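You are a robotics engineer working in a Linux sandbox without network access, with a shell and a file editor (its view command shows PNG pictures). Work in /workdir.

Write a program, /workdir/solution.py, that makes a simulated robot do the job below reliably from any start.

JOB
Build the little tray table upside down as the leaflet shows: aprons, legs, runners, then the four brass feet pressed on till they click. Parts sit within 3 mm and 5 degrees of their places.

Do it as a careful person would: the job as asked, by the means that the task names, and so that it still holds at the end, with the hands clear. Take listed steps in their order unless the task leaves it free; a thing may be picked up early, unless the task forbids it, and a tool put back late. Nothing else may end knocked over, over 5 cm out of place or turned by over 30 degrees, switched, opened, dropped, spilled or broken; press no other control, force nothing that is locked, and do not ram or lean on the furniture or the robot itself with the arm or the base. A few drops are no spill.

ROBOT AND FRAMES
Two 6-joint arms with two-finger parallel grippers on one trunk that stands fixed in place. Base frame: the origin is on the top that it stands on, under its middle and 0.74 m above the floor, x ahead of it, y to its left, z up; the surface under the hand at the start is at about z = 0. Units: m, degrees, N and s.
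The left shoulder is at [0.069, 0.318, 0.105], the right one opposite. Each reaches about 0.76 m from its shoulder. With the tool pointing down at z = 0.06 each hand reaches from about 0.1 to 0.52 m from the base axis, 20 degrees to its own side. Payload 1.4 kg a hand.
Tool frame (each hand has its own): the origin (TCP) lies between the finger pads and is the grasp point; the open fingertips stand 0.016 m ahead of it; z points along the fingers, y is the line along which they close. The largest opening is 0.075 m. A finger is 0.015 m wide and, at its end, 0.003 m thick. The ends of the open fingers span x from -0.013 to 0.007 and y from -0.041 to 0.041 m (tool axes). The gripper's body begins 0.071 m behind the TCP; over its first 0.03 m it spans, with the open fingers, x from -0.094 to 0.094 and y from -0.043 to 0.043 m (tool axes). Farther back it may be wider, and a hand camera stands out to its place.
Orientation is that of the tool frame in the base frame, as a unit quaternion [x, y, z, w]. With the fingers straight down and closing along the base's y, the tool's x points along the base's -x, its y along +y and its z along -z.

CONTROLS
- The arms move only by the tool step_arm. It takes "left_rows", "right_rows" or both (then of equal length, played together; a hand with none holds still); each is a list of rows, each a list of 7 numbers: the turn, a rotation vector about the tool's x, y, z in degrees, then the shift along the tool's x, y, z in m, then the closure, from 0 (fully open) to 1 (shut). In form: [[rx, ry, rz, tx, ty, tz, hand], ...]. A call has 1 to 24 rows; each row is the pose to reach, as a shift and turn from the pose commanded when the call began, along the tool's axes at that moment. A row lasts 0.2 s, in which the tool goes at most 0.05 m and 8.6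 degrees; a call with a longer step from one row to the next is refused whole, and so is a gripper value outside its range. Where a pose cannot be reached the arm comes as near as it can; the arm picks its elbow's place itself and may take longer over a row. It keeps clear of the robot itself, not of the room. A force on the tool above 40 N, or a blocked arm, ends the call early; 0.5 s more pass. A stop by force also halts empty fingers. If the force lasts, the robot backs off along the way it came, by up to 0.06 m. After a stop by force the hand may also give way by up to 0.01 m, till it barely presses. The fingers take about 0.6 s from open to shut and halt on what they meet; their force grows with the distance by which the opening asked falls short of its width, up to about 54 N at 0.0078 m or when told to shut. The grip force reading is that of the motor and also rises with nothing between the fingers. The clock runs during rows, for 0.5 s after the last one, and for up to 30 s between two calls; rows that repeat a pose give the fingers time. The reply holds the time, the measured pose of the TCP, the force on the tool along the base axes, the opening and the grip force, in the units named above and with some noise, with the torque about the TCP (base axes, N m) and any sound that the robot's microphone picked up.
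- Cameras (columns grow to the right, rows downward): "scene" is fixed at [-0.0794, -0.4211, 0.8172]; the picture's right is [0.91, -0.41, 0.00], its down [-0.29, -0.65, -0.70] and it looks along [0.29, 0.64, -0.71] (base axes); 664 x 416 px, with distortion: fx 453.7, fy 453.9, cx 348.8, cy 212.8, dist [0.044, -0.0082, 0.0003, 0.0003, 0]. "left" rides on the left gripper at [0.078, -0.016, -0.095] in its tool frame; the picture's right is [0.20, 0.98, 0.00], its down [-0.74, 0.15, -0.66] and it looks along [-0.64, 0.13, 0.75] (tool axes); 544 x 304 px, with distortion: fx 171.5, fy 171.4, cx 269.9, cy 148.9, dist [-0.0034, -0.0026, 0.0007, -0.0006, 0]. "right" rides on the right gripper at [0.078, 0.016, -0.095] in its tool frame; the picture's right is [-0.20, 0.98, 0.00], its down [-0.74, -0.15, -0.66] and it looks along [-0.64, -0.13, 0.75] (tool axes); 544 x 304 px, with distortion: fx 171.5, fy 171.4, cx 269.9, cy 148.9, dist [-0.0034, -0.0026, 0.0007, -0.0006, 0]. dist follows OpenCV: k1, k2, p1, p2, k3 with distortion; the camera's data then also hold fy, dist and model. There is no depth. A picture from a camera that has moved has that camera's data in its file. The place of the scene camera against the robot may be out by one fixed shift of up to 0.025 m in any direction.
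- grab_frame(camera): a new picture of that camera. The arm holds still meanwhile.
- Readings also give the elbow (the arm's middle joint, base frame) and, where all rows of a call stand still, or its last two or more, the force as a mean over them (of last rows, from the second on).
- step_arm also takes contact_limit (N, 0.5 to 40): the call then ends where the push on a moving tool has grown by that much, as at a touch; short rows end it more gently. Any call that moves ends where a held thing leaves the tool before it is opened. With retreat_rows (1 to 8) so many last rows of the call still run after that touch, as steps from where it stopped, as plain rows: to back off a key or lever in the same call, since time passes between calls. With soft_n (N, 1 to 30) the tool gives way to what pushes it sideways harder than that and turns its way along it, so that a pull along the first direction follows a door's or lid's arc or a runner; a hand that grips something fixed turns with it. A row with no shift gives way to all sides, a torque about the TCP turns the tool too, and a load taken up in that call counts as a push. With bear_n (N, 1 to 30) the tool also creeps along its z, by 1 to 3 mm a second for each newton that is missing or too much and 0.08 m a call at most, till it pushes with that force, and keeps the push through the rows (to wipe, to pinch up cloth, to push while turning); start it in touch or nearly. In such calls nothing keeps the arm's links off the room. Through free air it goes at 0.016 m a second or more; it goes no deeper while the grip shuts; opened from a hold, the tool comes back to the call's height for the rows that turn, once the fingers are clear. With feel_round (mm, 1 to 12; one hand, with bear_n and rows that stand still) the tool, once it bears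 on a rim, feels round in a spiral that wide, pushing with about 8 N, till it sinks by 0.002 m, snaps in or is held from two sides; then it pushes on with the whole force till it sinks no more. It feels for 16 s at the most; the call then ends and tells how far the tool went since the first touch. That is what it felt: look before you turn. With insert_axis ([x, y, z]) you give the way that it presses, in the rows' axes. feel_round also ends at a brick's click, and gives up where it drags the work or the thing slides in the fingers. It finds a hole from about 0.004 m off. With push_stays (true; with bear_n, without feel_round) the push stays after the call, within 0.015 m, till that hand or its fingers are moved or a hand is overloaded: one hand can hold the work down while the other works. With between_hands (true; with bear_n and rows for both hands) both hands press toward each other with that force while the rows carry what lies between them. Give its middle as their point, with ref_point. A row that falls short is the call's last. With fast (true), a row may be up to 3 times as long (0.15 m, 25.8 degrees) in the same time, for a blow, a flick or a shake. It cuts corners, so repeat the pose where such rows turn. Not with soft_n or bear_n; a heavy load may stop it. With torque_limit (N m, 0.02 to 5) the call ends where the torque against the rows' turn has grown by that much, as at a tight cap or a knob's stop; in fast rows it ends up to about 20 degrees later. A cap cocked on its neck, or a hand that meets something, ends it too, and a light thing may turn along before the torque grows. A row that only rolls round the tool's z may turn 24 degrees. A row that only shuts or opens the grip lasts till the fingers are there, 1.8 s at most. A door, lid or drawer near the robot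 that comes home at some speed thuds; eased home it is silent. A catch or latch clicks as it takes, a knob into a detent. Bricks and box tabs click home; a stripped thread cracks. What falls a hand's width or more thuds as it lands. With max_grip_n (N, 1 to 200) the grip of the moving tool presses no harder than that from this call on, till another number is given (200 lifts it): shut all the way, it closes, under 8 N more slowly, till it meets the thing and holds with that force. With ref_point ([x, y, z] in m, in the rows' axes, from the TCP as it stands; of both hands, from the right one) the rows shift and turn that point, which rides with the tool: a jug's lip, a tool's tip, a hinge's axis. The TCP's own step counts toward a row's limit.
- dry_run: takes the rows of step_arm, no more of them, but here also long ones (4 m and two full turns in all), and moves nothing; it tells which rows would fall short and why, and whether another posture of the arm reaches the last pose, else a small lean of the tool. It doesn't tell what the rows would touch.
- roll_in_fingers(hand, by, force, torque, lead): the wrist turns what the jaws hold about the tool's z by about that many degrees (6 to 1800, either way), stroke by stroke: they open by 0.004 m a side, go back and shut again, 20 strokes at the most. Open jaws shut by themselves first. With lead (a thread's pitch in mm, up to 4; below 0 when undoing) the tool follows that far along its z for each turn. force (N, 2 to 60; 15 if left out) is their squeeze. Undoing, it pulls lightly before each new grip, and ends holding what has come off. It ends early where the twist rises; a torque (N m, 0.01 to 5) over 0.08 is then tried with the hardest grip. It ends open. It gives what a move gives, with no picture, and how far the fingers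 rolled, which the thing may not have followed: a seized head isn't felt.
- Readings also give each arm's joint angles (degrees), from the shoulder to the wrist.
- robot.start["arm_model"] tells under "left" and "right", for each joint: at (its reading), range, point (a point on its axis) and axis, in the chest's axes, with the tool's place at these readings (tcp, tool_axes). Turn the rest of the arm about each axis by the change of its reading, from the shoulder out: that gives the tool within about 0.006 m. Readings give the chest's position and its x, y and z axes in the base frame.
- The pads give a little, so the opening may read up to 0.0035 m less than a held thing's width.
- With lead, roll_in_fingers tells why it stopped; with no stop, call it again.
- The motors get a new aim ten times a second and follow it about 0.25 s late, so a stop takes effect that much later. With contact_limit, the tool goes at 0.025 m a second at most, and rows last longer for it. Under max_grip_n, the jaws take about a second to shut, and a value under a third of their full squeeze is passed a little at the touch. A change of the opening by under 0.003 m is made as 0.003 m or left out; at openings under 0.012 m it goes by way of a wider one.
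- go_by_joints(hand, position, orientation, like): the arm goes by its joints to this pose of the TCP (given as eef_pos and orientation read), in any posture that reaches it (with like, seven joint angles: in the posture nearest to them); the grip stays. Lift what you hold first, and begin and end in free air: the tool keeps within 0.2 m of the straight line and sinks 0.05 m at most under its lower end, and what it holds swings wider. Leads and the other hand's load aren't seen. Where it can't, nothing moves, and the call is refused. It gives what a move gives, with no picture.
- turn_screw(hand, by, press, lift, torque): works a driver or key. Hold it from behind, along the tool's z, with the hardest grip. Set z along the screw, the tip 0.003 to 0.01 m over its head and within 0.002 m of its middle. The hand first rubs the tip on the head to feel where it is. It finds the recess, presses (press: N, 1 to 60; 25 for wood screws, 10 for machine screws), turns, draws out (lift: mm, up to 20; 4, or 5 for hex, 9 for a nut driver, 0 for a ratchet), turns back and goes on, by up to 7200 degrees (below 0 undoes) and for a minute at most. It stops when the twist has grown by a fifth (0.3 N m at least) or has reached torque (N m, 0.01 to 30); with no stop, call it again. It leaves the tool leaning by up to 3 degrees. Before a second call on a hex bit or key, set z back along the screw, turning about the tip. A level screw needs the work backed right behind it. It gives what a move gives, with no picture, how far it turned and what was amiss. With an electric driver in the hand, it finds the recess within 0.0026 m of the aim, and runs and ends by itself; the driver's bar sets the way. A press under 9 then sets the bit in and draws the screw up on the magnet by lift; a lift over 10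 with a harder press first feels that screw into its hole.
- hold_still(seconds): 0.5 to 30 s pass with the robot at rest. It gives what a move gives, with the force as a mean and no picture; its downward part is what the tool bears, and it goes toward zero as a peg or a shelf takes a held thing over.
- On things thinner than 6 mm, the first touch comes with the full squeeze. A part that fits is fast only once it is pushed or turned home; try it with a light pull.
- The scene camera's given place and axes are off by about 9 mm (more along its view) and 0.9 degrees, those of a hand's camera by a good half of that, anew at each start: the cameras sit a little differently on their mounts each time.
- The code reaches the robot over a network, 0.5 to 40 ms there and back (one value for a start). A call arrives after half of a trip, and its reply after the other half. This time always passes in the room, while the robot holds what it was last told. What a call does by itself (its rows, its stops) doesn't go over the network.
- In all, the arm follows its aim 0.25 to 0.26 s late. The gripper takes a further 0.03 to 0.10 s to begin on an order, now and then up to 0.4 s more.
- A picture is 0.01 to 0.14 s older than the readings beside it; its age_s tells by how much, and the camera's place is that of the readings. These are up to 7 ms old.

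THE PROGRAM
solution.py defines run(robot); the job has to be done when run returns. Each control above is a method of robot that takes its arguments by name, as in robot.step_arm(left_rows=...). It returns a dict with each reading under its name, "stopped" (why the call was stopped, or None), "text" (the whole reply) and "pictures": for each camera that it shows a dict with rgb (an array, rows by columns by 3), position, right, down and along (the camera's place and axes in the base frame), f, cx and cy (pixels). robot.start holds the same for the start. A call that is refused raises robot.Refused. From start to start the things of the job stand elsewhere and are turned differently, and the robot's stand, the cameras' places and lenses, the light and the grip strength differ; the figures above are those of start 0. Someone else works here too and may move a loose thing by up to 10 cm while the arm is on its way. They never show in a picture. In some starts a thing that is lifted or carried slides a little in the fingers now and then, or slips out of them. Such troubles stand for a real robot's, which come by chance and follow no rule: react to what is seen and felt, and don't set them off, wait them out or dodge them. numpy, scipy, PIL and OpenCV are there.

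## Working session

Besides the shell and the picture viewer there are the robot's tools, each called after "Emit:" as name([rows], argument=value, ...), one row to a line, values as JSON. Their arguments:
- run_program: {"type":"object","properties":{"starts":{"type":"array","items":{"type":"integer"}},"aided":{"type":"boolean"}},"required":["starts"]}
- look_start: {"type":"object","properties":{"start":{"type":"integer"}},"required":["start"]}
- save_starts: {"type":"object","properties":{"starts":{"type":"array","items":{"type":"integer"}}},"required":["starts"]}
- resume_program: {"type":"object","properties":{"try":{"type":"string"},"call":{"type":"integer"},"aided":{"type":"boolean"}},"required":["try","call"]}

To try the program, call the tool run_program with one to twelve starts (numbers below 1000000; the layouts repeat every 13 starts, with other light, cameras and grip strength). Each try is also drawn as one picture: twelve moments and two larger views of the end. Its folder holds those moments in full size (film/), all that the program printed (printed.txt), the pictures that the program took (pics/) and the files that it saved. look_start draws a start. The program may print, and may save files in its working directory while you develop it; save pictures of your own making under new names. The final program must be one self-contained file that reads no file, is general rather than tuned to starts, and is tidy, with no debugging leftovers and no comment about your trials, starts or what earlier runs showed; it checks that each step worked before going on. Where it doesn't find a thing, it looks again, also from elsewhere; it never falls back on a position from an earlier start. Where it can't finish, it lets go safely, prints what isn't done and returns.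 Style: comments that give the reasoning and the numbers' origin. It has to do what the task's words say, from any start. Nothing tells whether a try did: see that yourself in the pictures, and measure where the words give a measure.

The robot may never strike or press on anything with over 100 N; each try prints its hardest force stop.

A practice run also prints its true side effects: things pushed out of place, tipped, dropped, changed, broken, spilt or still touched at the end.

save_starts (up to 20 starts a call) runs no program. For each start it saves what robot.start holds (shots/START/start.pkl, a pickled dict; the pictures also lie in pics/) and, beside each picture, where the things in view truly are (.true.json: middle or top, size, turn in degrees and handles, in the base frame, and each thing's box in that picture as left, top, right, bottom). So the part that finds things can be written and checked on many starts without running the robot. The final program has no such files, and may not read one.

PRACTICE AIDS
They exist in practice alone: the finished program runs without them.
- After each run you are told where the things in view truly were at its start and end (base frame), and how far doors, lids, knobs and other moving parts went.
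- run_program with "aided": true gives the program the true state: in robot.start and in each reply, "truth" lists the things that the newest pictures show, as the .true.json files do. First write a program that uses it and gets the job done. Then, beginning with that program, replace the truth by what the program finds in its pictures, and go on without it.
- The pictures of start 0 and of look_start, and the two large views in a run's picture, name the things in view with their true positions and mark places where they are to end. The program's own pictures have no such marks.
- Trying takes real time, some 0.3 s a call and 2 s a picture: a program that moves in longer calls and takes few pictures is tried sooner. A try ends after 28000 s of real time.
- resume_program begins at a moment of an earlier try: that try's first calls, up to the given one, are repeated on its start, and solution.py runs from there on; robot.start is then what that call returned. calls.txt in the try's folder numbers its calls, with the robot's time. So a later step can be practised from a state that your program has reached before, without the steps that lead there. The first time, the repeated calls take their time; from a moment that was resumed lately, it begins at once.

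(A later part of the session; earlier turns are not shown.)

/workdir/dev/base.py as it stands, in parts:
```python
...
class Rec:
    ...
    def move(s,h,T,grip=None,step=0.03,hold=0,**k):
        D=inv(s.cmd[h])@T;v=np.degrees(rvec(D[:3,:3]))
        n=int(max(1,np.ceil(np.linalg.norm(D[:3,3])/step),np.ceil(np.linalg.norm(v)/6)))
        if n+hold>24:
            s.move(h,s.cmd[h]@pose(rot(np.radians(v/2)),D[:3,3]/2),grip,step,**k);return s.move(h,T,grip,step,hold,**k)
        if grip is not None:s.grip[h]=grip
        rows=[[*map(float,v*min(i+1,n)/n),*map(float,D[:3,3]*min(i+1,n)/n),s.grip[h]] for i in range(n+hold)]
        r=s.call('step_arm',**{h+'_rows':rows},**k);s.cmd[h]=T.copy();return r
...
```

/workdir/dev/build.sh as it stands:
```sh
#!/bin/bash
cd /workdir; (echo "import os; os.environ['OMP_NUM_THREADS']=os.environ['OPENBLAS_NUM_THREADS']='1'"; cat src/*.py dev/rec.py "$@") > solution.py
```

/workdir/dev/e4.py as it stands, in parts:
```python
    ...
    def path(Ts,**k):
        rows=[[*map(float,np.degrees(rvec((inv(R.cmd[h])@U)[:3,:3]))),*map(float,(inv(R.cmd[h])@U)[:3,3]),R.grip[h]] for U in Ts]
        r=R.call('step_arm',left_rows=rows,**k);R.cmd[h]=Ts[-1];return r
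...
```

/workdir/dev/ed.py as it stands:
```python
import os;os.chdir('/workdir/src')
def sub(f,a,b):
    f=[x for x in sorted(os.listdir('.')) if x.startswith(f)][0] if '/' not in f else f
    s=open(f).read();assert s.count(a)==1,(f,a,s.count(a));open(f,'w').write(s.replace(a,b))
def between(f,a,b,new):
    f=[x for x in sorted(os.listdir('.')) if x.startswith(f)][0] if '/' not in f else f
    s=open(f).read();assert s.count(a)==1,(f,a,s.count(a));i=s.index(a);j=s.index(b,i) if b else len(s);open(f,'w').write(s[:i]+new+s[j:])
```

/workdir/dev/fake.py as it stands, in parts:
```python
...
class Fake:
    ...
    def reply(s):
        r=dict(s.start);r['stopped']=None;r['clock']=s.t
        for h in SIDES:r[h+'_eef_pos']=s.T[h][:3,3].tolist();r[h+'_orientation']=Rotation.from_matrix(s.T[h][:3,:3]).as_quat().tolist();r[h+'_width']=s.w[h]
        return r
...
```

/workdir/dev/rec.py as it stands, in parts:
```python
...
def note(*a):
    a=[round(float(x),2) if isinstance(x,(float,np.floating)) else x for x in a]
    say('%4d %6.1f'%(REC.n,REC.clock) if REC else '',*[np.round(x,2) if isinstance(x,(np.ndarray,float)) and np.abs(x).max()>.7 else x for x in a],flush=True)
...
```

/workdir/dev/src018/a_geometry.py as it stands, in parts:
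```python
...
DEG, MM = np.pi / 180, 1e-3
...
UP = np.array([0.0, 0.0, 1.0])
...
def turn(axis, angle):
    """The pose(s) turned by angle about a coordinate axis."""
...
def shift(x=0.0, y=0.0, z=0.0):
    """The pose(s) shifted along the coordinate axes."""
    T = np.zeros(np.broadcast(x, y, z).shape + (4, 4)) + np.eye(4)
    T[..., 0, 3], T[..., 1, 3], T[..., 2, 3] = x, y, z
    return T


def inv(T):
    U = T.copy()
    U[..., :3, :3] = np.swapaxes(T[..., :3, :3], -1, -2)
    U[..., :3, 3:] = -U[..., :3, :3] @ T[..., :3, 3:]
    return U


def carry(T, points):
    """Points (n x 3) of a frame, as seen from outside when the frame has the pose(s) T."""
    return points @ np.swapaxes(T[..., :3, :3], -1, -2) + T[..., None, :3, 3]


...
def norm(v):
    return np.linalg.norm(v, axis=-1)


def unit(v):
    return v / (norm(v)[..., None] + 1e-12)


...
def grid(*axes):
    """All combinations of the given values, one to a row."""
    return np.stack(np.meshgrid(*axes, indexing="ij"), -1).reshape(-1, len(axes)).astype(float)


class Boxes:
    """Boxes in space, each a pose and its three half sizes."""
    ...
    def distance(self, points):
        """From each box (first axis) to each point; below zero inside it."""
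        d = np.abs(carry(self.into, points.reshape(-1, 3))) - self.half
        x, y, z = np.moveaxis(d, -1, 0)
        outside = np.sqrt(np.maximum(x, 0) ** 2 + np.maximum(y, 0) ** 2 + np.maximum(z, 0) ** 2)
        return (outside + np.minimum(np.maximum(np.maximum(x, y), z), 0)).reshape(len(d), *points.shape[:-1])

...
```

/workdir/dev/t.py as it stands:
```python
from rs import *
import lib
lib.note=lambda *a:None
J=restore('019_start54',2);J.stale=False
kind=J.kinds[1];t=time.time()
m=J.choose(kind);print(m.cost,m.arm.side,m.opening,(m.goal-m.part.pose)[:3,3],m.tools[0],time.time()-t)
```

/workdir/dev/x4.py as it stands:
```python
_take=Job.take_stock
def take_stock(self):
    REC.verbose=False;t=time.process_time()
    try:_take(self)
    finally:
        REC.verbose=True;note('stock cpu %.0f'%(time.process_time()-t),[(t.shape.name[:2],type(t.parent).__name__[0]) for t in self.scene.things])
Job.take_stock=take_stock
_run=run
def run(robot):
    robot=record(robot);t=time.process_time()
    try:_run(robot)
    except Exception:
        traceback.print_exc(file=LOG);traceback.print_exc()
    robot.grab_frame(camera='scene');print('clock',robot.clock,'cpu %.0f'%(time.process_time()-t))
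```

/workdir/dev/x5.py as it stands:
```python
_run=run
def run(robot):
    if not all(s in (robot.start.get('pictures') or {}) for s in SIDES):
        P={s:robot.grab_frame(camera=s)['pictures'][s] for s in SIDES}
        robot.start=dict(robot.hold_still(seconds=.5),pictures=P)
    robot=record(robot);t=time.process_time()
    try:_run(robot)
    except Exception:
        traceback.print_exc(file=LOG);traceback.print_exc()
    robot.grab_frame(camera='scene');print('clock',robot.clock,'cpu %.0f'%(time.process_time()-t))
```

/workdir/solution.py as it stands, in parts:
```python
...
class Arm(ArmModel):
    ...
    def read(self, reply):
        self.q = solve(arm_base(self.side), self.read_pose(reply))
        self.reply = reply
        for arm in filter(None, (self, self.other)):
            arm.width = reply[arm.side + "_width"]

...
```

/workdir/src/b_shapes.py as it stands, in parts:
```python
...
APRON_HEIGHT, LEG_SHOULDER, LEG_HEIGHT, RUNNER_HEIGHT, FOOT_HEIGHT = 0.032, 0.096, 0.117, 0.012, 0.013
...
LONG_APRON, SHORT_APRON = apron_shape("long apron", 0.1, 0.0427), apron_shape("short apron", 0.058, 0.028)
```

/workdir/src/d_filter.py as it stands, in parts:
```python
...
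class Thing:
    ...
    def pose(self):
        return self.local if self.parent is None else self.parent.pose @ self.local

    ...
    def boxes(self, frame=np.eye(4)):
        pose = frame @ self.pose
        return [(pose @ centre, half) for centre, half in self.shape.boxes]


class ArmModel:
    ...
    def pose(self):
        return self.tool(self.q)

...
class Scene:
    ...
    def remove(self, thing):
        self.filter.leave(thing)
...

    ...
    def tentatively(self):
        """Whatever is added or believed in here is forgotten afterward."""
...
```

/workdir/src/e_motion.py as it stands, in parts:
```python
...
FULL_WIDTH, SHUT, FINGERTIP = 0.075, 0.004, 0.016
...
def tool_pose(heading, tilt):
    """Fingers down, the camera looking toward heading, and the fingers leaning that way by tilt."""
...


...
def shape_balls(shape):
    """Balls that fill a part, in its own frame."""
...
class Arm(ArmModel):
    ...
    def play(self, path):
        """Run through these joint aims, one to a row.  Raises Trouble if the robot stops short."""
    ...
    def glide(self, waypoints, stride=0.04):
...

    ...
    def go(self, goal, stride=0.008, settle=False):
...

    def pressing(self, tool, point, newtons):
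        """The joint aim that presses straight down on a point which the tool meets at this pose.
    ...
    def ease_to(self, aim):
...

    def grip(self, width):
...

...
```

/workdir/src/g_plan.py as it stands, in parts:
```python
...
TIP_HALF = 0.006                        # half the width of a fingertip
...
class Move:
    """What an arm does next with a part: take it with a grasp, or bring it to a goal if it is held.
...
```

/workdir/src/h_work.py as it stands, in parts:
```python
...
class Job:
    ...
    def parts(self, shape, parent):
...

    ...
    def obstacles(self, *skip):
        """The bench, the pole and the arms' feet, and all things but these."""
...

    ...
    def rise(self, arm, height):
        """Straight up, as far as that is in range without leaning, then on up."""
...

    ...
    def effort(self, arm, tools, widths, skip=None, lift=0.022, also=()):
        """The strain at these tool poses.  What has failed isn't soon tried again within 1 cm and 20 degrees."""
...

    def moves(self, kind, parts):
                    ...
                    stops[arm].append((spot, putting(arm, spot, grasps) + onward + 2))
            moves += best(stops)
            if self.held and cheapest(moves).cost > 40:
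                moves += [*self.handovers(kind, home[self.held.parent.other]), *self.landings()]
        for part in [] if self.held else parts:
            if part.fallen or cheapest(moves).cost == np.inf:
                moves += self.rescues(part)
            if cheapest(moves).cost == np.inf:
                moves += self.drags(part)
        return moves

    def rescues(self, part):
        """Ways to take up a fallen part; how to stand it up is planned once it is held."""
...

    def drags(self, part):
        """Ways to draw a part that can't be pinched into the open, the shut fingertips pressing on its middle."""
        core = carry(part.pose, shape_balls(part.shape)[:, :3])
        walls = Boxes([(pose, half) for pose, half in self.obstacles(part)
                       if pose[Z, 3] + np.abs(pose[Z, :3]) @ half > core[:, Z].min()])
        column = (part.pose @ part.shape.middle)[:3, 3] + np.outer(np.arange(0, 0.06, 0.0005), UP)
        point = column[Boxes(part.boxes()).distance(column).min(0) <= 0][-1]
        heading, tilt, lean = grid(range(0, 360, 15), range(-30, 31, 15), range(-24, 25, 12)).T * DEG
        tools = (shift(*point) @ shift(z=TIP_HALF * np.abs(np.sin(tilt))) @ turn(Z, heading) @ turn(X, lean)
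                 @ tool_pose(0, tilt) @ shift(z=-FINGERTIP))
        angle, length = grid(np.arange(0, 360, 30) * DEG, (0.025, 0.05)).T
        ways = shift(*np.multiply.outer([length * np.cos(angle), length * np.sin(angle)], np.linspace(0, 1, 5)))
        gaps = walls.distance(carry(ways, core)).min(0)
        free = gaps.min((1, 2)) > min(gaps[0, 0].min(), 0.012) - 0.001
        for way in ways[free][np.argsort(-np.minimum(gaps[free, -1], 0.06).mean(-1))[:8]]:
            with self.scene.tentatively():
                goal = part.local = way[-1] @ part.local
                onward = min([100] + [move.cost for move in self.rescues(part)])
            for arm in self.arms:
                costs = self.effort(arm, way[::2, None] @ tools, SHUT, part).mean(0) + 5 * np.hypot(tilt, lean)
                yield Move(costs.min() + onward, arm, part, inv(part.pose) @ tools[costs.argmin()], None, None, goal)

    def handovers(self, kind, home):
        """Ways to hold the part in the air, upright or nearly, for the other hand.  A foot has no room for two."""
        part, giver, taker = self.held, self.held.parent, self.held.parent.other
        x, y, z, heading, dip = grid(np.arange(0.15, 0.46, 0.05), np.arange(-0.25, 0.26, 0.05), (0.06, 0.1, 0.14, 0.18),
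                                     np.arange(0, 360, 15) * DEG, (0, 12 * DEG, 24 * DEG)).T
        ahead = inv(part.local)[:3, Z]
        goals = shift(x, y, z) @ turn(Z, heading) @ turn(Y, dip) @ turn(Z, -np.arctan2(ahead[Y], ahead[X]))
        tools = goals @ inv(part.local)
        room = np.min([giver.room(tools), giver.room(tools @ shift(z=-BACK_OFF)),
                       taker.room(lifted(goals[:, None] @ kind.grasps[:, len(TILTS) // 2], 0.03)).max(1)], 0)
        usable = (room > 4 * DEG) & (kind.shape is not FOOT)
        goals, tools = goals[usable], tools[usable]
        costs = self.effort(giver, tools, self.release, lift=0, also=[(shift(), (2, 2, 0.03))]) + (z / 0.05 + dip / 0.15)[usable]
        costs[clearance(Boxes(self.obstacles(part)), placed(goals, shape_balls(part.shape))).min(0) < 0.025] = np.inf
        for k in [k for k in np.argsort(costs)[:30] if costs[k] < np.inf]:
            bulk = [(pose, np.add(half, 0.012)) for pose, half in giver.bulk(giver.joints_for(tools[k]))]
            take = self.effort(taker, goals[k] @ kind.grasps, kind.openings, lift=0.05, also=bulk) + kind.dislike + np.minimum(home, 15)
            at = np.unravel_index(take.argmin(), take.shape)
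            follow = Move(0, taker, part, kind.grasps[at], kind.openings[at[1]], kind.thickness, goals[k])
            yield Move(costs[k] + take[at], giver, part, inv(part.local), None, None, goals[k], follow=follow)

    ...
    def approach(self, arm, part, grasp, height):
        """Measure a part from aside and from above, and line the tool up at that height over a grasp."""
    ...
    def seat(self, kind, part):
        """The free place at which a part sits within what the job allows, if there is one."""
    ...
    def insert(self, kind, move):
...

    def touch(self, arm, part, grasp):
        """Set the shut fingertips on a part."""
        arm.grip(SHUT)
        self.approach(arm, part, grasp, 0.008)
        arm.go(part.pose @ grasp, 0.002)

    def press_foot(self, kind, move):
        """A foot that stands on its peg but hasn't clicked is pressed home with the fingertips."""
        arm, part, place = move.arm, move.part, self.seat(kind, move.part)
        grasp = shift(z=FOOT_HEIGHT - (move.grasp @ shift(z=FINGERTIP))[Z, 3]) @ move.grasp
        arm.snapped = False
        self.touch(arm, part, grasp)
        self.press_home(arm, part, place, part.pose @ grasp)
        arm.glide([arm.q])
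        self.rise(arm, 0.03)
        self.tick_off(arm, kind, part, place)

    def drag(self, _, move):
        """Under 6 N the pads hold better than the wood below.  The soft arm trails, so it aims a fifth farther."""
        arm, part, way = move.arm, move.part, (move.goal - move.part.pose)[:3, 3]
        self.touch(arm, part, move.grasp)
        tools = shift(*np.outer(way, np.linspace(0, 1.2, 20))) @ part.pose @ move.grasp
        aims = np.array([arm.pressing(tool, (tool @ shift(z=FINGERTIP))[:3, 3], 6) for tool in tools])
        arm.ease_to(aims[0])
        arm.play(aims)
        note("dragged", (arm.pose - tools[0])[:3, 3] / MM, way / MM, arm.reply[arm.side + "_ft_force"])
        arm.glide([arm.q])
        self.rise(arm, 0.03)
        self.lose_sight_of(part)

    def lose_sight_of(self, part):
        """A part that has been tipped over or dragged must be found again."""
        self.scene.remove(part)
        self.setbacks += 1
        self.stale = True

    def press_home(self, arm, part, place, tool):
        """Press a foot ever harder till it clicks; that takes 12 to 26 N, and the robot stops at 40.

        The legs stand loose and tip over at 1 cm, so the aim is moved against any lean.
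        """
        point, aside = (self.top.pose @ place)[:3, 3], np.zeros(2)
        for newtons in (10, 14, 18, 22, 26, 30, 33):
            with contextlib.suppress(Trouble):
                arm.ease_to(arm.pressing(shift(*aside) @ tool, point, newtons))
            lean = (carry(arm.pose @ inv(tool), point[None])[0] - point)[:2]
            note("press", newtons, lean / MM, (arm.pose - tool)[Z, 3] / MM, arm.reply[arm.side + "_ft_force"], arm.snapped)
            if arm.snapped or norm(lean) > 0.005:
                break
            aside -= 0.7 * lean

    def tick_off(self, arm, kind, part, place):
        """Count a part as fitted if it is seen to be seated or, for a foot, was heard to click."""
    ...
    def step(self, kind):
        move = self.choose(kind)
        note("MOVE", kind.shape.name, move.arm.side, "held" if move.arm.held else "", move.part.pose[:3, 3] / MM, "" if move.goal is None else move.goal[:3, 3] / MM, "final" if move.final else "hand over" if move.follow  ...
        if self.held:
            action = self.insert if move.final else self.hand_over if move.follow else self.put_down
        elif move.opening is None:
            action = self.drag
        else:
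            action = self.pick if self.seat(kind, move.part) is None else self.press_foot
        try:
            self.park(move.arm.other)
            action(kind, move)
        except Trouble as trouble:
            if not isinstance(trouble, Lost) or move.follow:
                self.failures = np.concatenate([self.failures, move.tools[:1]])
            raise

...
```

```bash
cd /workdir/dev; W=200 ./L 020_start54 | grep -v -E "^ *[0-9]+ +[0-9.]+ (check|over part|at part|hole|found .*(True|\] 0\.[0-9 .]* False)|seen|lowered|down|peg|press|released|MOVE .* held .* final)" | head -90
```

```text
  53  278.3 found basket [ 302. -748.    0.] [ 0.  0. 10.] 1.0 0.52 139.62 False
  84  357.9 stock cpu 60 toN leN baN leN apN ruN ruN loN loN shN foN foN foN foN leN leN leN leN 
  84  357.9 TRUTH short apron [0.456, -0.254, 0.004] 90 err [-187. -211.   16.] tilt 0 MISSED
  84  357.9 MOVE long apron right  [ 352.   -463.35    4.63] [  0. -66.  11.] final 1.57 [  7.85   0.   179.83 -43.39  -0.   -28.96] 16.0
 109  427.4 MOVE long apron right  [ 396.9  -463.3     4.47] [ 0. 66. 11.] final 2.02 [   7.85    0.   -179.83  -40.61   -0.    -28.96] 16.0
 136  469.9 MOVE short apron right  [ 262.86 -463.25    4.19] [-108.    0.   11.] final 4.96 [ 15.69   0.   179.32  -2.78  -0.   -29.3 ] 16.0
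 150  493.9 SLID [ 0.    0.32 -0.03  0.63  0.01 -2.83] 0.46
 164  515.9 SETBACK no short apron is in sight
 247  683.2 fallen short apron [ 444. -250.   11.] 35/0.49 35/0.49 36/0.50 35/0.49 36/0.50 36/0.50 36/0.50 36/0.50
 247  683.2 stock cpu 65 toN loT loT shT leN baN apN leN ruN ruN shN foN foN foN foN leN leN leN leN 
 247  683.2 TRUTH short apron [0.456, -0.254, 0.004] 90 err [-0.  0. -1.] tilt 89 
 247  683.2 MOVE short apron right  [ 430.86 -246.85    3.05] [ 443.36 -268.5     3.05]  20.01 [   9.57 -121.48  123.58    0.01   20.    -16.34] 0.0
 256  732.9 dragged [  1.3  -22.23  -0.2 ] [ 12.5  -21.65   0.  ] [-3.8, 0.7, 5.8]
 341  909.6 fallen short apron [ 446. -254.   11.] 43/0.53 42/0.52 43/0.53 43/0.53 45/0.56 45/0.56 43/0.53 43/0.53
 341  909.6 stock cpu 60 toN loT loT shT leN baN apN leN ruN ruN shN foN foN foN foN leN leN leN leN 
 341  909.6 TRUTH short apron [0.457, -0.257, 0.004] 90 err [ 0. -1. -0.] tilt 89 
 341  909.6 MOVE short apron right  [ 431.85 -251.21    3.77] [ 444.35 -272.86    3.77]  18.94 [  10.11 -121.59  123.36   -0.07   20.    -16.28] 0.0
 350  959.4 dragged [  6.9  -15.31  -0.05] [ 12.5  -21.65   0.  ] [-2.5, 1.6, 3.9]
 435 1128.1 fallen short apron [ 446. -262.   11.] 41/0.53 42/0.53 42/0.53 42/0.53 42/0.54 42/0.53 42/0.53 42/0.53
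 435 1128.1 stock cpu 66 toN loT loT shT leN baN apN leN ruN ruN shN foN foN foN foN leN leN leN leN 
 435 1128.1 TRUTH short apron [0.46, -0.265, 0.004] 90 err [ 0. -1. -0.] tilt 91 
 435 1128.1 MOVE short apron right  [ 434.98 -258.69    3.83]   22.77 [   0.   -127.28  127.28   51.     13.5   -16.  ] 38.0
 445 1176.4  !! step_arm None stopped in row 6 (right hand): the held thing left the tool; the commanded pose is now the measured one
 445 1176.4 SETBACK the right arm stopped short (stopped in row 6 (right hand): the held thing left the tool; the commanded pose is now the measured one)
 531 1355.1 fallen short apron [ 448. -260.   11.] 47/0.54 47/0.54 46/0.53 47/0.54 48/0.55 47/0.54 47/0.54 46/0.54
 531 1355.1 stock cpu 71 toN loT loT shT leN baN apN leN ruN ruN shN foN foN foN foN leN leN leN leN 
 531 1355.1 TRUTH short apron [0.46, -0.268, 0.004] 90 err [-0.  0. -0.] tilt 91 
 531 1355.1 MOVE short apron right  [ 434.69 -260.7     4.1 ]   22.73 [ 90.    0.   -0.   51.   13.5 -16. ] 38.0
 544 1408.4 MOVE short apron right held [ 434.47 -261.05   38.65] [250. 100.  60.] hand over 8.16 [ 90.     0.05   0.05  50.71  13.72 -16.  ] 0.0
 576 1476.9 MOVE leg left  [354.33 255.58   5.15] [ 82. -66.  11.] final 0.84 [  2.62  19.89 -14.85  -0.     0.   -73.5 ] 30.0
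 628 1576.8 MOVE leg right  [356.86  44.58   6.11] [-82. -66.  11.] final 0.94 [  0.  -15.    0.   -0.    0.  -73.5] 30.0
 656 1631.8 MOVE leg right  [356.34 113.84   5.3 ] [-82.  66.  11.] final 2.13 [  3.27 -24.86  14.76  -0.     0.   -73.5 ] 30.0
 682 1679.7 MOVE leg left  [355.49 185.07   5.  ] [240. -40.   0.]  2.76 [  0.    0.  165.   -0.    0.  -73.5] 30.0
 694 1706.4 MOVE leg left held [355.37 183.57  42.56] [240. -40.   0.]  2.54 [ -0.02  -0.3  165.21  -0.24   0.01 -73.85] 30.0
 697 1714.3 put [-0.15 -0.26  0.15  1.83  0.34  8.6 ]
 698 1718.4 put [-0.14 -0.37  0.03  1.14 -0.08 -0.09]
 701 1722.4 MOVE leg right  [241.14 -40.08  -0.09] [82. 66. 11.] final 0.47 [  0.    5.    0.   -0.    0.  -73.5] 30.0
 727 1772.7 MOVE runner right  [ 155.17 -471.68   10.31] [-82.   0. 107.] final 0.65 [  15.69    0.   -179.32  -13.22   -0.    -18.8 ] 36.0
 753 1816.9 MOVE runner left  [151.88  18.73  11.41] [ 82.   0. 107.] final 3.2 [ 46.59   0.   173.87 -24.    -0.   -18.86] 36.0
 782 1868.3 MOVE foot right  [316.24  96.23   4.57] [ 82. -66. 119.] final 1.68 [ -7.85  -7.85 -89.75  -0.    -2.78 -19.3 ] 30.0
 806 1915.4  !! step_arm snap None
 809 1918.6 MOVE foot right  [301.06 192.67   4.84] [-82.  66. 119.] final 2.92 [  38.96    0.   -175.73    6.76    0.    -19.54] 30.0
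 838 1970.7  !! step_arm snap None
 841 1974.0 MOVE foot right  [452.05  70.83  -0.19] [-82. -66. 119.] final 4.48 [ -3.27 -24.86 -14.76   6.53  -1.75 -19.54] 30.0
 883 2049.4  !! step_arm snap None
 886 2052.9 MOVE foot left  [391.43 249.99   4.04] [180. -40.   0.]  8.35 [  0.    -5.     0.     1.39   0.   -18.96] 30.0
 894 2076.4 SETBACK a foot isn't where it was
 977 2244.2 fallen foot [376. 206.  11.] 14/0.73 10/0.53 9/0.48 9/0.44 8/0.40 8/0.42 8/0.40 9/0.45
 977 2244.2 stock cpu 36 toN loT loT shT ruT ruT shT foT foT foT leT leT leT leT leN baN leN apN foN 
 977 2244.2 MOVE foot left  [373.22 203.72   5.16] [180. -40.   0.]  8.25 [ -0.65   4.97  14.99  -1.35  -0.36 -18.96] 30.0
 988 2278.6 MOVE foot left held [371.53 204.59  41.58] [180. -40.   0.]  8.05 [ -0.63   4.98  14.67  -1.23  -0.43 -18.62] 30.0
 991 2287.8 put [-0.17 -0.07 -0.06  0.01 -0.72  7.75]
 992 2291.9 put [-0.19  0.09 -0.05 -0.52 -1.74 -0.25]
 995 2295.1 MOVE foot right  [181.25 -41.33  -0.25] [ 82.  66. 119.] final 4.19 [  1.31  -9.94  14.96   2.68   0.72 -19.3 ] 30.0
1020 2343.9  !! step_arm snap None
```

```bash
cd /workdir/dev; cat > /tmp/e.py <<'E'
import sys;sys.path.insert(0,'/workdir/dev')
from ed import *
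between('h_','    def drags(','    def handovers(','''    def shoves(self, part):
        """Ways to get a part that can't be pinched into the open: pushed from behind or, less surely, drawn by its top."""
        core, middle = carry(part.pose, shape_balls(part.shape)[:, :3]), (part.pose @ part.shape.middle)[:3, 3]
        walls = Boxes([(pose, half) for pose, half in self.obstacles(part)
                       if pose[Z, 3] + np.abs(pose[Z, :3]) @ half > core[:, Z].min()])
        heading, tilt, lean = grid(range(0, 360, 15), range(-30, 31, 15), range(-24, 25, 12)).T * DEG
        slants = (shift(z=TIP_HALF * np.abs(np.sin(tilt))) @ turn(Z, heading) @ turn(X, lean)
                  @ tool_pose(0, tilt) @ shift(z=-FINGERTIP))
        along = np.arctan2(*np.linalg.svd(core[:, :2] - middle[:2])[2][0, ::-1])
        for angle, length in grid(along + np.arange(0, 360, 30) * DEG, (0.03, 0.055, 0.085)):
            ahead = np.array([np.cos(angle), np.sin(angle), 0])
            way = shift(*np.outer(ahead, np.linspace(0, length, 7)))
            gaps = walls.distance(carry(way, core)).min((0, 2))
            if gaps.min() < min(gaps[0], 0.012) - 0.002:
                continue
            with self.scene.tentatively():
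                goal = part.local = way[-1] @ part.local
                onward = min([100] + [move.cost for move in self.rescues(part)]) + length / 0.02
            for arm, (side, gap, doubt) in itertools.product(self.arms, ((-ahead, 0.01, 0), (UP, 0, 30))):
                ray = middle + np.outer(np.arange(-0.0015, 0.12, 0.0005), side) - 0.0015 * UP
                tools = shift(*ray[Boxes(part.boxes()).distance(ray).min(0) <= gap][-1]) @ slants
                costs = self.effort(arm, way[::3, None] @ tools, SHUT, part).mean(0) + 5 * np.hypot(tilt, lean)
                costs += self.effort(arm, tools, SHUT) if gap else 0
                yield Move(costs.min() + onward + doubt, arm, part, inv(part.pose) @ tools[costs.argmin()], None, None, goal)

''')
sub('h_','self.drags(part)','self.shoves(part)')
between('h_','    def touch(','    def press_home(','''    def touch(self, arm, part, grasp):
        """Set the shut fingertips on a part, or beside it."""
        arm.grip(SHUT)
        self.approach(arm, part, grasp, 0.015)
        arm.go(part.pose @ grasp, 0.002, settle=True)

    def press_foot(self, kind, move):
        """A foot that stands on its peg but hasn't clicked is pressed home with the fingertips."""
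        arm, part, place = move.arm, move.part, self.seat(kind, move.part)
        grasp = shift(z=FOOT_HEIGHT - (move.grasp @ shift(z=FINGERTIP))[Z, 3]) @ move.grasp
        arm.snapped = False
        self.touch(arm, part, grasp)
        self.press_home(arm, part, place, part.pose @ grasp)
        arm.glide([arm.q])
        self.rise(arm, 0.03)
        self.tick_off(arm, kind, part, place)

    def shove(self, _, move):
        """The soft arm trails its aim, so that goes 8 mm farther.  On top of the part, it presses with 6 N."""
        arm, part, way = move.arm, move.part, (move.goal - move.part.pose)[:3, 3]
        self.touch(arm, part, move.grasp)
        tools = shift(*np.outer(way + 0.008 * unit(way), np.linspace(0, 1, 20))) @ part.pose @ move.grasp
        tips = (tools @ shift(z=FINGERTIP))[:, :3, 3]
        newtons = 6 * (norm(tips[0, :2] - (part.pose @ part.shape.middle)[:2, 3]) < 0.004)
        aims = np.array([arm.pressing(tool, tip, newtons) for tool, tip in zip(tools, tips)])
        arm.ease_to(aims[0])
        arm.play(aims)
        note("shoved", newtons, (arm.pose - tools[0])[:3, 3] / MM, way / MM, arm.reply[arm.side + "_ft_force"])
        arm.glide([arm.q])
        self.rise(arm, 0.03)
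        self.lose_sight_of(part)

    def lose_sight_of(self, part):
        """A part that has been tipped over or shoved must be found again."""
        self.scene.remove(part)
        self.setbacks += 1
        self.stale = True

''')
sub('h_','action = self.drag','action = self.shove')
E
python3 /tmp/e.py; python3 t.py; W=200 ./LL 020_start54 436 446 | cut -c1-140 | tail -32
```

```text
49.6802088850893 right None [0.0189 0.0233 0.    ] [[ 0.      1.     -0.      0.4466]
 [ 1.     -0.     -0.     -0.2504]
 [ 0.      0.     -1.      0.0245]
 [ 0.      0.      0.      1.    ]] 10.234652280807495
 438 1163.2 check short apron 93 0.56 True 0.76 2584.0
      pic 161 right w37.8
        fit top  142 q0.76 s0.8   [-0.  -0.   0.1  0.4 -0.1  0. ]
        fit short apron  91 q0.48 s1.2   [-0.  -0.2 -0.  -0.5 -0.5  0.1]
 441 1169.2 check short apron 91 0.48 True 0.49 5120.0
 441 1169.2 over part [-2.02  0.96]
      pic 162 right w37.8
        fit top  95 q0.60 s1.7   [ 0.   0.  -0.1 -0.2  0.7  0.1]
        fit short apron  88 q0.51 s1.0   [-0.1 -0.1 -0.  -0.2 -0.1  0. ]
 443 1173.6 at part [0.49 0.18 0.91]
 445 1176.4  !! step_arm None stopped in row 6 (right hand): the held thing left the tool; the commanded pose is now the measured one
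 445 1176.4 SETBACK the right arm stopped short (stopped in row 6 (right hand): the held thing left the tool; the commanded pose is now the 
```

```bash
cd /workdir/dev; cat >> t.py <<'E'
p=[p for p in J.parts(SHORT_APRON,None) if p.fallen][0]
for m in J.shoves(p):
    if m.arm.side=='right':print('%.1f'%m.cost,((m.goal-p.pose)[:3,3]*1e3).round(),((m.tools[0]@shift(z=FINGERTIP))[:3,3]*1e3).round())
E
python3 t.py | tail -n +5 | paste - - | head -30
```

```text
106.5 [ 5. 30.  0.] [ 436. -317.    5.]	131.8 [ 5. 30.  0.] [ 447. -250.    8.]
106.8 [ -5. -30.   0.] [ 457. -183.    3.]	131.8 [ -5. -30.   0.] [ 447. -250.    8.]
inf [ 11. -28.   0.] [ 428. -202.    6.]	49.8 [ 11. -28.   0.] [ 447. -250.    8.]
inf [ 20. -51.   0.] [ 428. -202.    6.]	55.6 [ 20. -51.   0.] [ 447. -250.    8.]
inf [ 23. -19.   0.] [ 424. -232.    6.]	50.0 [ 23. -19.   0.] [ 447. -250.    8.]
inf [19. 23.  0.] [ 414. -290.    6.]	49.7 [19. 23.  0.] [ 447. -250.    8.]
```

```bash
cd /workdir/dev; sed -i 's/if gaps.min() < min(gaps\[0\], 0.012) - 0.002:/if gaps.min() < min(gaps[0], 0.012) - 0.07 * length:        # a wall that is met so flatly guides it/' ../src/h_work.py; python3 t.py | head -1; python3 pl.py 015 2>&1 | grep -E "^0|!!!|VIA|cost [1-9][0-9]|rss" | cut -c1-120; bash build.sh dev/x4.py
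```

```text
36.23299946176869 right None [0.0135 0.0839 0.    ] [[ 0.2588  0.9659 -0.      0.4358]
015_start26
015_start27
015_start28
   leg         l [362. 186.] cost 2.7 tip [ 0.  0. 58.] tilt -0 open 30 VIA [240. -40.   0.] cpu 2.8
   foot        l [397. 251.] cost 8.4 tip [0. 0. 3.] tilt -5 open 30 VIA [180. -40.   0.] cpu 6.0
015_start29
015_start30
   foot        l [446. 294.] cost 10.1 tip [0. 0. 3.] tilt -5 open 30 VIA [180. -40.   0.] cpu 6.1
015_start31
   runner      l [167. -38.] cost 18.9 tip [-16.   0.   6.] tilt 5 open 36  cpu 3.2
015_start32
   leg         l [316. 199.] cost 3.6 tip [-1. -0. 58.] tilt 5 open 30 VIA [260.   0.   5.] cpu 2.8
015_start33
015_start34
015_start36
015_start37
   foot        l [257. 380.] cost 11.7 tip [0. 0. 6.] tilt -30 open 30  cpu 5.9
015_start38
rss 116.35546875
```

```bash
cd /workdir/dev; bash build.sh dev/slip.py dev/x5.py; cd /tmp && python3 -c "exec(open('/workdir/solution.py').read())"
```

```text
(no output)
```

Emit:
run_program(starts=[55,57,58,59,60,61], aided=true)

```text
start 55: the program ran to its end; ended at 1013 s after 553 calls; force stops 0; side effects: none; picture: runs/021_start55/film.png
truly, at the start (base frame, m): tray table top middle [0.289, 0.239, 0.009], turned -88.0 degrees; long apron middle [0.341, -0.046, 0.021], turned -87.0 degrees; short apron middle [0.27, -0.065, 0.021], turned -90.0 degrees; foot runner middle [0.176, 0.455, 0.019], turned -27.0 degrees; long apron middle [0.45, -0.009, 0.016], turned -86.0 degrees; short apron middle [0.315, -0.065, 0.021], turned -90.0 degrees; foot runner middle [0.22, -0.065, 0.019], turned -90.0 degrees; forked leg middle [0.375, 0.65, 0.064], turned -90.0 degrees; forked leg middle [0.375, 0.58, 0.064], turned -90.0 degrees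; forked leg middle [0.375, 0.51, 0.064], turned -90.0 degrees; forked leg middle [0.375, 0.44, 0.064], turned -90.0 degrees; brass foot middle [0.24, 0.707, 0.007], turned -87.0 degrees; brass foot middle [0.332, 0.563, 0.012], turned 179.0 degrees; brass foot middle [0.426, 0.538, 0.012], turned 103.0 degrees; brass foot middle [0.306, 0.473, 0.012], turned 19.0 degrees; patchwork cloth middle [0.329, -0.333, 0.024], its own corners [[0.332, -0.345, 0.006], [0.3, -0.449, 0.006], [0.359, -0.296, 0.031], [0.298, -0.28, 0.014]], 15% lying open
truly, at the end (base frame, m): tray table top middle [0.289, 0.239, 0.009], turned -88.0 degrees; long apron middle [0.355, 0.241, 0.027], turned -89.0 degrees; short apron middle [0.292, 0.132, 0.027], turned 2.0 degrees; foot runner middle [0.287, 0.322, 0.113], turned 2.0 degrees; long apron middle [0.223, 0.237, 0.027], turned -88.0 degrees; short apron middle [0.286, 0.347, 0.027], turned 2.0 degrees; foot runner middle [0.291, 0.157, 0.113], turned 2.0 degrees; forked leg middle [0.226, 0.155, 0.07], turned 92.0 degrees; forked leg middle [0.221, 0.32, 0.07], turned 91.0 degrees; forked leg middle [0.353, 0.323, 0.07], turned 92.0 degrees; forked leg middle [0.357, 0.159, 0.07], turned 91.0 degrees; brass foot middle [0.357, 0.159, 0.126], turned -175.0 degrees; brass foot middle [0.226, 0.155, 0.126], turned -180.0 degrees; brass foot middle [0.221, 0.32, 0.126], turned 73.0 degrees; brass foot middle [0.353, 0.323, 0.126], turned 65.0 degrees; leg tray middle [0.31, 0.545, 0.012], turned -90.0 degrees
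Setback: something is in the fingers' way at a foot
The table is built.
clock 1013.4 cpu 121

start 57: the program ran to its end; ended at 1118 s after 572 calls; force stops 0; side effects: none; picture: runs/021_start57/film.png
truly, at the start (base frame, m): tray table top middle [0.295, 0.13, 0.009], turned -90.0 degrees; long apron middle [0.36, -0.165, 0.021], turned -90.0 degrees; short apron middle [0.27, -0.165, 0.021], turned -90.0 degrees; foot runner middle [0.222, 0.423, 0.017], turned 3.0 degrees; long apron middle [0.405, -0.165, 0.021], turned -90.0 degrees; short apron middle [0.315, -0.165, 0.021], turned -90.0 degrees; foot runner middle [0.171, -0.036, 0.018], turned 170.0 degrees; forked leg middle [0.375, 0.55, 0.064], turned -90.0 degrees; forked leg middle [0.375, 0.48, 0.064], turned -90.0 degrees; forked leg middle [0.375, 0.41, 0.064], turned -90.0 degrees; forked leg middle [0.375, 0.34, 0.064], turned -90.0 degrees; brass foot middle [0.45, 0.531, 0.007], turned -78.0 degrees; brass foot middle [0.474, 0.447, 0.007], turned 92.0 degrees; brass foot middle [0.28, 0.363, 0.012], turned 137.0 degrees; brass foot middle [0.469, 0.374, 0.007], turned -176.0 degrees; patchwork cloth middle [0.329, -0.433, 0.024], its own corners [[0.332, -0.445, 0.006], [0.3, -0.549, 0.006], [0.359, -0.396, 0.031], [0.298, -0.38, 0.014]], 15% lying open
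truly, at the end (base frame, m): tray table top middle [0.295, 0.13, 0.009], turned -90.0 degrees; long apron middle [0.361, 0.13, 0.027], turned -90.0 degrees; short apron middle [0.294, 0.238, 0.027], turned 0.0 degrees; foot runner middle [0.294, 0.212, 0.113], turned 0.0 degrees; long apron middle [0.229, 0.13, 0.027], turned -90.0 degrees; short apron middle [0.295, 0.022, 0.027], turned -180.0 degrees; foot runner middle [0.295, 0.048, 0.113], turned 0.0 degrees; forked leg middle [0.361, 0.049, 0.07], turned 89.0 degrees; forked leg middle [0.229, 0.212, 0.07], turned -90.0 degrees; forked leg middle [0.229, 0.048, 0.07], turned -91.0 degrees; forked leg middle [0.361, 0.212, 0.07], turned 90.0 degrees; brass foot middle [0.361, 0.049, 0.126], turned -78.0 degrees; brass foot middle [0.229, 0.212, 0.126], turned 106.0 degrees; brass foot middle [0.229, 0.048, 0.126], turned -118.0 degrees; brass foot middle [0.361, 0.212, 0.126], turned -174.0 degrees; flat bamboo basket middle [0.305, -0.445, 0.018], turned -90.0 degrees
Setback: a runner isn't where it was
The table is built.
clock 1118.1 cpu 183

start 58: the program ran to its end; ended at 886 s after 490 calls; force stops 0; side effects: none; picture: runs/021_start58/film.png
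truly, at the start (base frame, m): tray table top middle [0.26, -0.239, 0.009], turned -179.0 degrees; long apron middle [0.313, -0.526, 0.021], turned -88.0 degrees; short apron middle [0.223, -0.53, 0.021], turned -88.0 degrees; foot runner middle [0.212, 0.095, 0.016], turned 64.0 degrees; long apron middle [0.358, -0.524, 0.021], turned -88.0 degrees; short apron middle [0.268, -0.528, 0.021], turned -88.0 degrees; foot runner middle [0.143, -0.517, 0.019], turned -68.0 degrees; forked leg middle [0.325, 0.2, 0.064], turned -90.0 degrees; forked leg middle [0.325, 0.13, 0.064], turned -90.0 degrees; forked leg middle [0.325, 0.06, 0.064], turned -90.0 degrees; forked leg middle [0.325, -0.01, 0.064], turned -90.0 degrees; brass foot middle [0.277, 0.215, 0.012], turned -69.0 degrees; brass foot middle [0.119, 0.126, 0.007], turned 20.0 degrees; brass foot middle [0.376, -0.017, 0.012], turned 50.0 degrees; brass foot middle [0.384, -0.098, 0.007], turned -165.0 degrees; tray table leaflet middle [0.554, -0.196, 0.133], turned -91.0 degrees
truly, at the end (base frame, m): tray table top middle [0.26, -0.239, 0.009], turned -180.0 degrees; long apron middle [0.259, -0.173, 0.027], turned 0.0 degrees; short apron middle [0.152, -0.239, 0.027], turned 91.0 degrees; foot runner middle [0.341, -0.238, 0.113], turned 91.0 degrees; long apron middle [0.26, -0.305, 0.027], turned 0.0 degrees; short apron middle [0.368, -0.238, 0.027], turned 90.0 degrees; foot runner middle [0.177, -0.24, 0.113], turned 91.0 degrees; forked leg middle [0.178, -0.305, 0.07], turned 1.0 degrees; forked leg middle [0.177, -0.174, 0.07], turned -179.0 degrees; forked leg middle [0.342, -0.304, 0.07], turned -179.0 degrees; forked leg middle [0.341, -0.172, 0.07], turned -179.0 degrees; brass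 foot middle [0.342, -0.304, 0.126], turned -142.0 degrees; brass foot middle [0.178, -0.305, 0.126], turned -159.0 degrees; brass foot middle [0.177, -0.174, 0.126], turned 141.0 degrees; brass foot middle [0.341, -0.172, 0.126], turned -30.0 degrees; apron tray middle [0.263, -0.528, 0.008], turned -88.0 degrees
The table is built.
clock 885.8 cpu 107

start 59: the program ran to its end; ended at 804 s after 449 calls; force stops 0; side effects: none; picture: runs/021_start59/film.png
truly, at the start (base frame, m): tray table top middle [0.294, 0.121, 0.009], turned -88.0 degrees; long apron middle [0.36, -0.165, 0.021], turned -90.0 degrees; short apron middle [0.452, -0.008, 0.016], turned -80.0 degrees; foot runner middle [0.208, 0.488, 0.019], turned -113.0 degrees; long apron middle [0.405, -0.165, 0.021], turned -90.0 degrees; short apron middle [0.315, -0.165, 0.021], turned -90.0 degrees; foot runner middle [0.182, -0.212, 0.019], turned -101.0 degrees; forked leg middle [0.365, 0.559, 0.064], turned -88.0 degrees; forked leg middle [0.367, 0.489, 0.064], turned -88.0 degrees; forked leg middle [0.37, 0.419, 0.064], turned -88.0 degrees; forked leg middle [0.373, 0.349, 0.064], turned -88.0 degrees; brass foot middle [0.452, 0.535, 0.007], turned 173.0 degrees; brass foot middle [0.439, 0.264, 0.007], turned 120.0 degrees; brass foot middle [0.475, 0.439, 0.007], turned 70.0 degrees; brass foot middle [0.318, 0.451, 0.012], turned 118.0 degrees; patchwork cloth middle [0.329, -0.433, 0.024], its own corners [[0.332, -0.445, 0.006], [0.3, -0.549, 0.006], [0.359, -0.396, 0.031], [0.298, -0.38, 0.014]], 15% lying open
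truly, at the end (base frame, m): tray table top middle [0.294, 0.121, 0.009], turned -88.0 degrees; long apron middle [0.228, 0.118, 0.027], turned -88.0 degrees; short apron middle [0.298, 0.013, 0.027], turned -178.0 degrees; foot runner middle [0.291, 0.203, 0.113], turned -178.0 degrees; long apron middle [0.36, 0.124, 0.027], turned -88.0 degrees; short apron middle [0.29, 0.23, 0.027], turned 2.0 degrees; foot runner middle [0.297, 0.039, 0.113], turned 2.0 degrees; forked leg middle [0.363, 0.042, 0.07], turned 92.0 degrees; forked leg middle [0.231, 0.037, 0.07], turned 92.0 degrees; forked leg middle [0.224, 0.2, 0.07], turned 93.0 degrees; forked leg middle [0.357, 0.205, 0.07], turned 92.0 degrees; brass foot middle [0.231, 0.037, 0.126], turned 175.0 degrees; brass foot middle [0.363, 0.042, 0.126], turned 153.0 degrees; brass foot middle [0.357, 0.205, 0.126], turned 58.0 degrees; brass foot middle [0.224, 0.2, 0.126], turned 0.0 degrees; flat bamboo basket middle [0.305, -0.445, 0.018], turned -90.0 degrees
The table is built.
clock 804.4 cpu 93

start 60: the program ran to its end; ended at 970 s after 527 calls; force stops 0; side effects: none; picture: runs/021_start60/film.png
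truly, at the start (base frame, m): tray table top middle [0.296, 0.25, 0.009], turned -88.0 degrees; long apron middle [0.36, -0.065, 0.021], turned -90.0 degrees; short apron middle [0.293, -0.068, 0.021], turned 90.0 degrees; foot runner middle [0.327, 0.592, 0.011], turned 92.0 degrees; long apron middle [0.405, -0.065, 0.021], turned -90.0 degrees; short apron middle [0.315, -0.065, 0.021], turned -90.0 degrees; foot runner middle [0.173, -0.123, 0.018], turned -49.0 degrees; forked leg middle [0.376, 0.655, 0.064], turned -92.0 degrees; forked leg middle [0.373, 0.585, 0.064], turned -92.0 degrees; forked leg middle [0.371, 0.515, 0.064], turned -92.0 degrees; forked leg middle [0.368, 0.445, 0.064], turned -92.0 degrees; brass foot middle [0.262, 0.649, 0.012], turned -119.0 degrees; brass foot middle [0.41, 0.465, 0.012], turned 25.0 degrees; brass foot middle [0.321, 0.445, 0.012], turned 7.0 degrees; brass foot middle [0.226, 0.444, 0.012], turned -133.0 degrees; patchwork cloth middle [0.329, -0.333, 0.024], its own corners [[0.332, -0.345, 0.006], [0.3, -0.449, 0.006], [0.359, -0.296, 0.031], [0.298, -0.28, 0.014]], 15% lying open
truly, at the end (base frame, m): tray table top middle [0.296, 0.25, 0.009], turned -88.0 degrees; long apron middle [0.362, 0.252, 0.027], turned -88.0 degrees; short apron middle [0.301, 0.142, 0.027], turned -178.0 degrees; foot runner middle [0.293, 0.331, 0.113], turned 3.0 degrees; long apron middle [0.23, 0.247, 0.027], turned -88.0 degrees; short apron middle [0.291, 0.358, 0.027], turned 2.0 degrees; foot runner middle [0.299, 0.168, 0.113], turned 2.0 degrees; forked leg middle [0.227, 0.329, 0.07], turned 92.0 degrees; forked leg middle [0.365, 0.171, 0.07], turned 92.0 degrees; forked leg middle [0.233, 0.166, 0.07],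 turned -88.0 degrees; forked leg middle [0.358, 0.334, 0.07], turned 92.0 degrees; brass foot middle [0.233, 0.166, 0.126], turned 168.0 degrees; brass foot middle [0.365, 0.171, 0.126], turned 47.0 degrees; brass foot middle [0.227, 0.329, 0.126], turned 9.0 degrees; brass foot middle [0.358, 0.334, 0.126], turned -100.0 degrees; leg tray middle [0.307, 0.552, 0.012], turned -92.0 degrees
Setback: a foot isn't where it was
The table is built.
clock 970.3 cpu 137

start 61: the program ran to its end; ended at 990 s after 546 calls; force stops 0; side effects: none; picture: runs/021_start61/film.png
truly, at the start (base frame, m): tray table top middle [0.245, 0.28, 0.009], turned -90.0 degrees; long apron middle [0.317, -0.025, 0.021], turned -92.0 degrees; short apron middle [0.227, -0.022, 0.021], turned -92.0 degrees; foot runner middle [0.121, 0.607, 0.019], turned 166.0 degrees; long apron middle [0.362, -0.027, 0.021], turned -92.0 degrees; short apron middle [0.272, -0.023, 0.021], turned -92.0 degrees; foot runner middle [0.143, -0.07, 0.019], turned 92.0 degrees; forked leg middle [0.31, 0.687, 0.064], turned -88.0 degrees; forked leg middle [0.313, 0.617, 0.064], turned -88.0 degrees; forked leg middle [0.316, 0.547, 0.064], turned -88.0 degrees; forked leg middle [0.319, 0.477, 0.064], turned -88.0 degrees; brass foot middle [0.194, 0.683, 0.012], turned 127.0 degrees; brass foot middle [0.272, 0.561, 0.012], turned 155.0 degrees; brass foot middle [0.276, 0.596, 0.012], turned 174.0 degrees; brass foot middle [0.426, 0.534, 0.007], turned 7.0 degrees; tray table leaflet middle [0.533, 0.223, 0.133], turned -92.0 degrees
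truly, at the end (base frame, m): tray table top middle [0.245, 0.28, 0.009], turned -90.0 degrees; long apron middle [0.311, 0.279, 0.027], turned 90.0 degrees; short apron middle [0.245, 0.388, 0.027], turned 0.0 degrees; foot runner middle [0.245, 0.198, 0.113], turned -180.0 degrees; long apron middle [0.179, 0.28, 0.027], turned -90.0 degrees; short apron middle [0.245, 0.172, 0.027], turned 0.0 degrees; foot runner middle [0.245, 0.362, 0.113], turned -180.0 degrees; forked leg middle [0.18, 0.362, 0.07], turned 90.0 degrees; forked leg middle [0.179, 0.198, 0.07], turned -90.0 degrees; forked leg middle [0.311, 0.198, 0.07], turned 89.0 degrees; brass foot middle [0.311, 0.362, 0.126], turned 37.0 degrees; brass foot middle [0.311, 0.198, 0.126], turned 64.0 degrees; brass foot middle [0.179, 0.198, 0.126], turned 25.0 degrees; brass foot middle [0.18, 0.362, 0.126], turned 8.0 degrees; leg tray middle [0.25, 0.579, 0.012], turned -88.0 degrees; flat bamboo basket middle [0.255, -0.295, 0.018], turned -90.0 degrees
Setback: the left arm stopped short (out of reach)
The table is built.
clock 990.4 cpu 132
```

```bash
cd /workdir/dev; for s in 55 57 58 59 60 61; do echo == $s; W=170 ./L 021_start$s | grep -B4 -A1 -E "SETBACK" | cut -c1-170; ./L 021_start$s | grep -E "TRUTH|SLID|fallen|thud" ; done; for s in 55 57 58 59 60 61; do ./L 021_start$s | awk '$3=="seen"{if($4>m)m=$4} $3=="released"{printf "%d ",m;m=0} /snap/{printf "f%d ",m;m=0}'; echo; done
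```

```text
== 55
 448  811.6 check foot 44 0.86 True 0.46 457.0
 451  817.4 check foot 44 0.8 True 0.54 598.0
 451  817.4 over part [-0.6112  0.2368]
 453  821.7 at part [0.8  0.79 4.65]
 453  821.7 SETBACK something is in the fingers' way at a foot
 494  877.0 found basket [ 316. -348.    0.] [ 0.  0. 10.] 1.0 0.62 313.04 True
== 57
 337  627.5 check runner 136 0.41 True 0.74 4540.0
 337  627.5 released [-0.18 -0.42  0.12 -1.29  0.25 -0.14] True
 337  627.5 MOVE runner left  [165.48 -38.91  11.96] [-82.   0. 107.] final 18.88 [ 15.99   4.97   0.7   14.61   4.39 -21.34] 36.0
 340  638.4 check runner 158 0.17 False 0.21 3429.0
 340  638.4 SETBACK a runner isn't where it was
 384  704.8 found basket [ 306. -450.    0.] [ 0.  0. 10.] 1.0 0.63 328.7 True
  84  153.4 TRUTH foot runner [0.171, -0.036, 0.018] 26 err [-0.  0. -1.] tilt 25 
 426  829.1 fallen runner [168. -22.  11.] 95/0.67 95/0.67 95/0.67 95/0.67 95/0.67 95/0.67 95/0.67 95/0.67
== 58
== 59
 173  330.4 SLID [-0.05 -0.4  -0.04  0.02 -0.03 -3.98] 0.5
== 60
 408  734.4 press 18 [0.92 0.03] -1.4 [-2.8, 0.0, 15.4] True
 411  737.6 MOVE foot left  [397.96 465.67   4.48] [-82. -66. 119.] final 1.85 [  0.   -10.     0.     2.78   0.   -19.3 ] 30.0
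 414  742.2 check foot 45 0.81 True 0.49 452.0
 417  748.1 check foot 44 0.01 False 0.0 566.0
 417  748.1 SETBACK a foot isn't where it was
 458  802.9 found basket [ 300. -346.    0.] [ 0.  0. 10.] 1.0 0.67 361.28 True
 499  916.9 fallen foot [384. 534.  11.] 19/0.78 14/0.58 14/0.56 13/0.52 11/0.43 14/0.54 14/0.55 12/0.49
== 61
 133  260.8 seen 0 [-0.09 -0.18 -0.12  0.45  0.88  9.77]
 134  264.2 lowered [-0.36  0.17 -0.14  0.09 -0.25  1.53]
 135  266.5 lowered [-0.21  0.02 -0.07 -0.29 -0.8  -0.79]
 136  266.5 down [-0.27 -0.1  -0.1   0.06 -0.11 -0.96] -0.77
 140  271.6 SETBACK the left arm stopped short (out of reach)
 183  327.6 found basket [ 254. -294.    0.] [ 0.  0. 10.] 1.0 0.54 272.3 True
0 1 0 0 0 0 0 0 0 0 f0 f0 f0 f0 
0 2 0 0 0 0 0 0 0 0 f0 f0 f1 f0 
0 0 0 0 0 0 0 0 0 0 f0 f0 f1 f0 
0 0 0 0 0 0 0 0 0 0 f0 f0 f0 f0 
0 0 0 0 0 0 0 0 0 0 f0 f0 f0 f0 
0 0 1 0 0 0 0 0 0 f0 f0 f0 f0 
```

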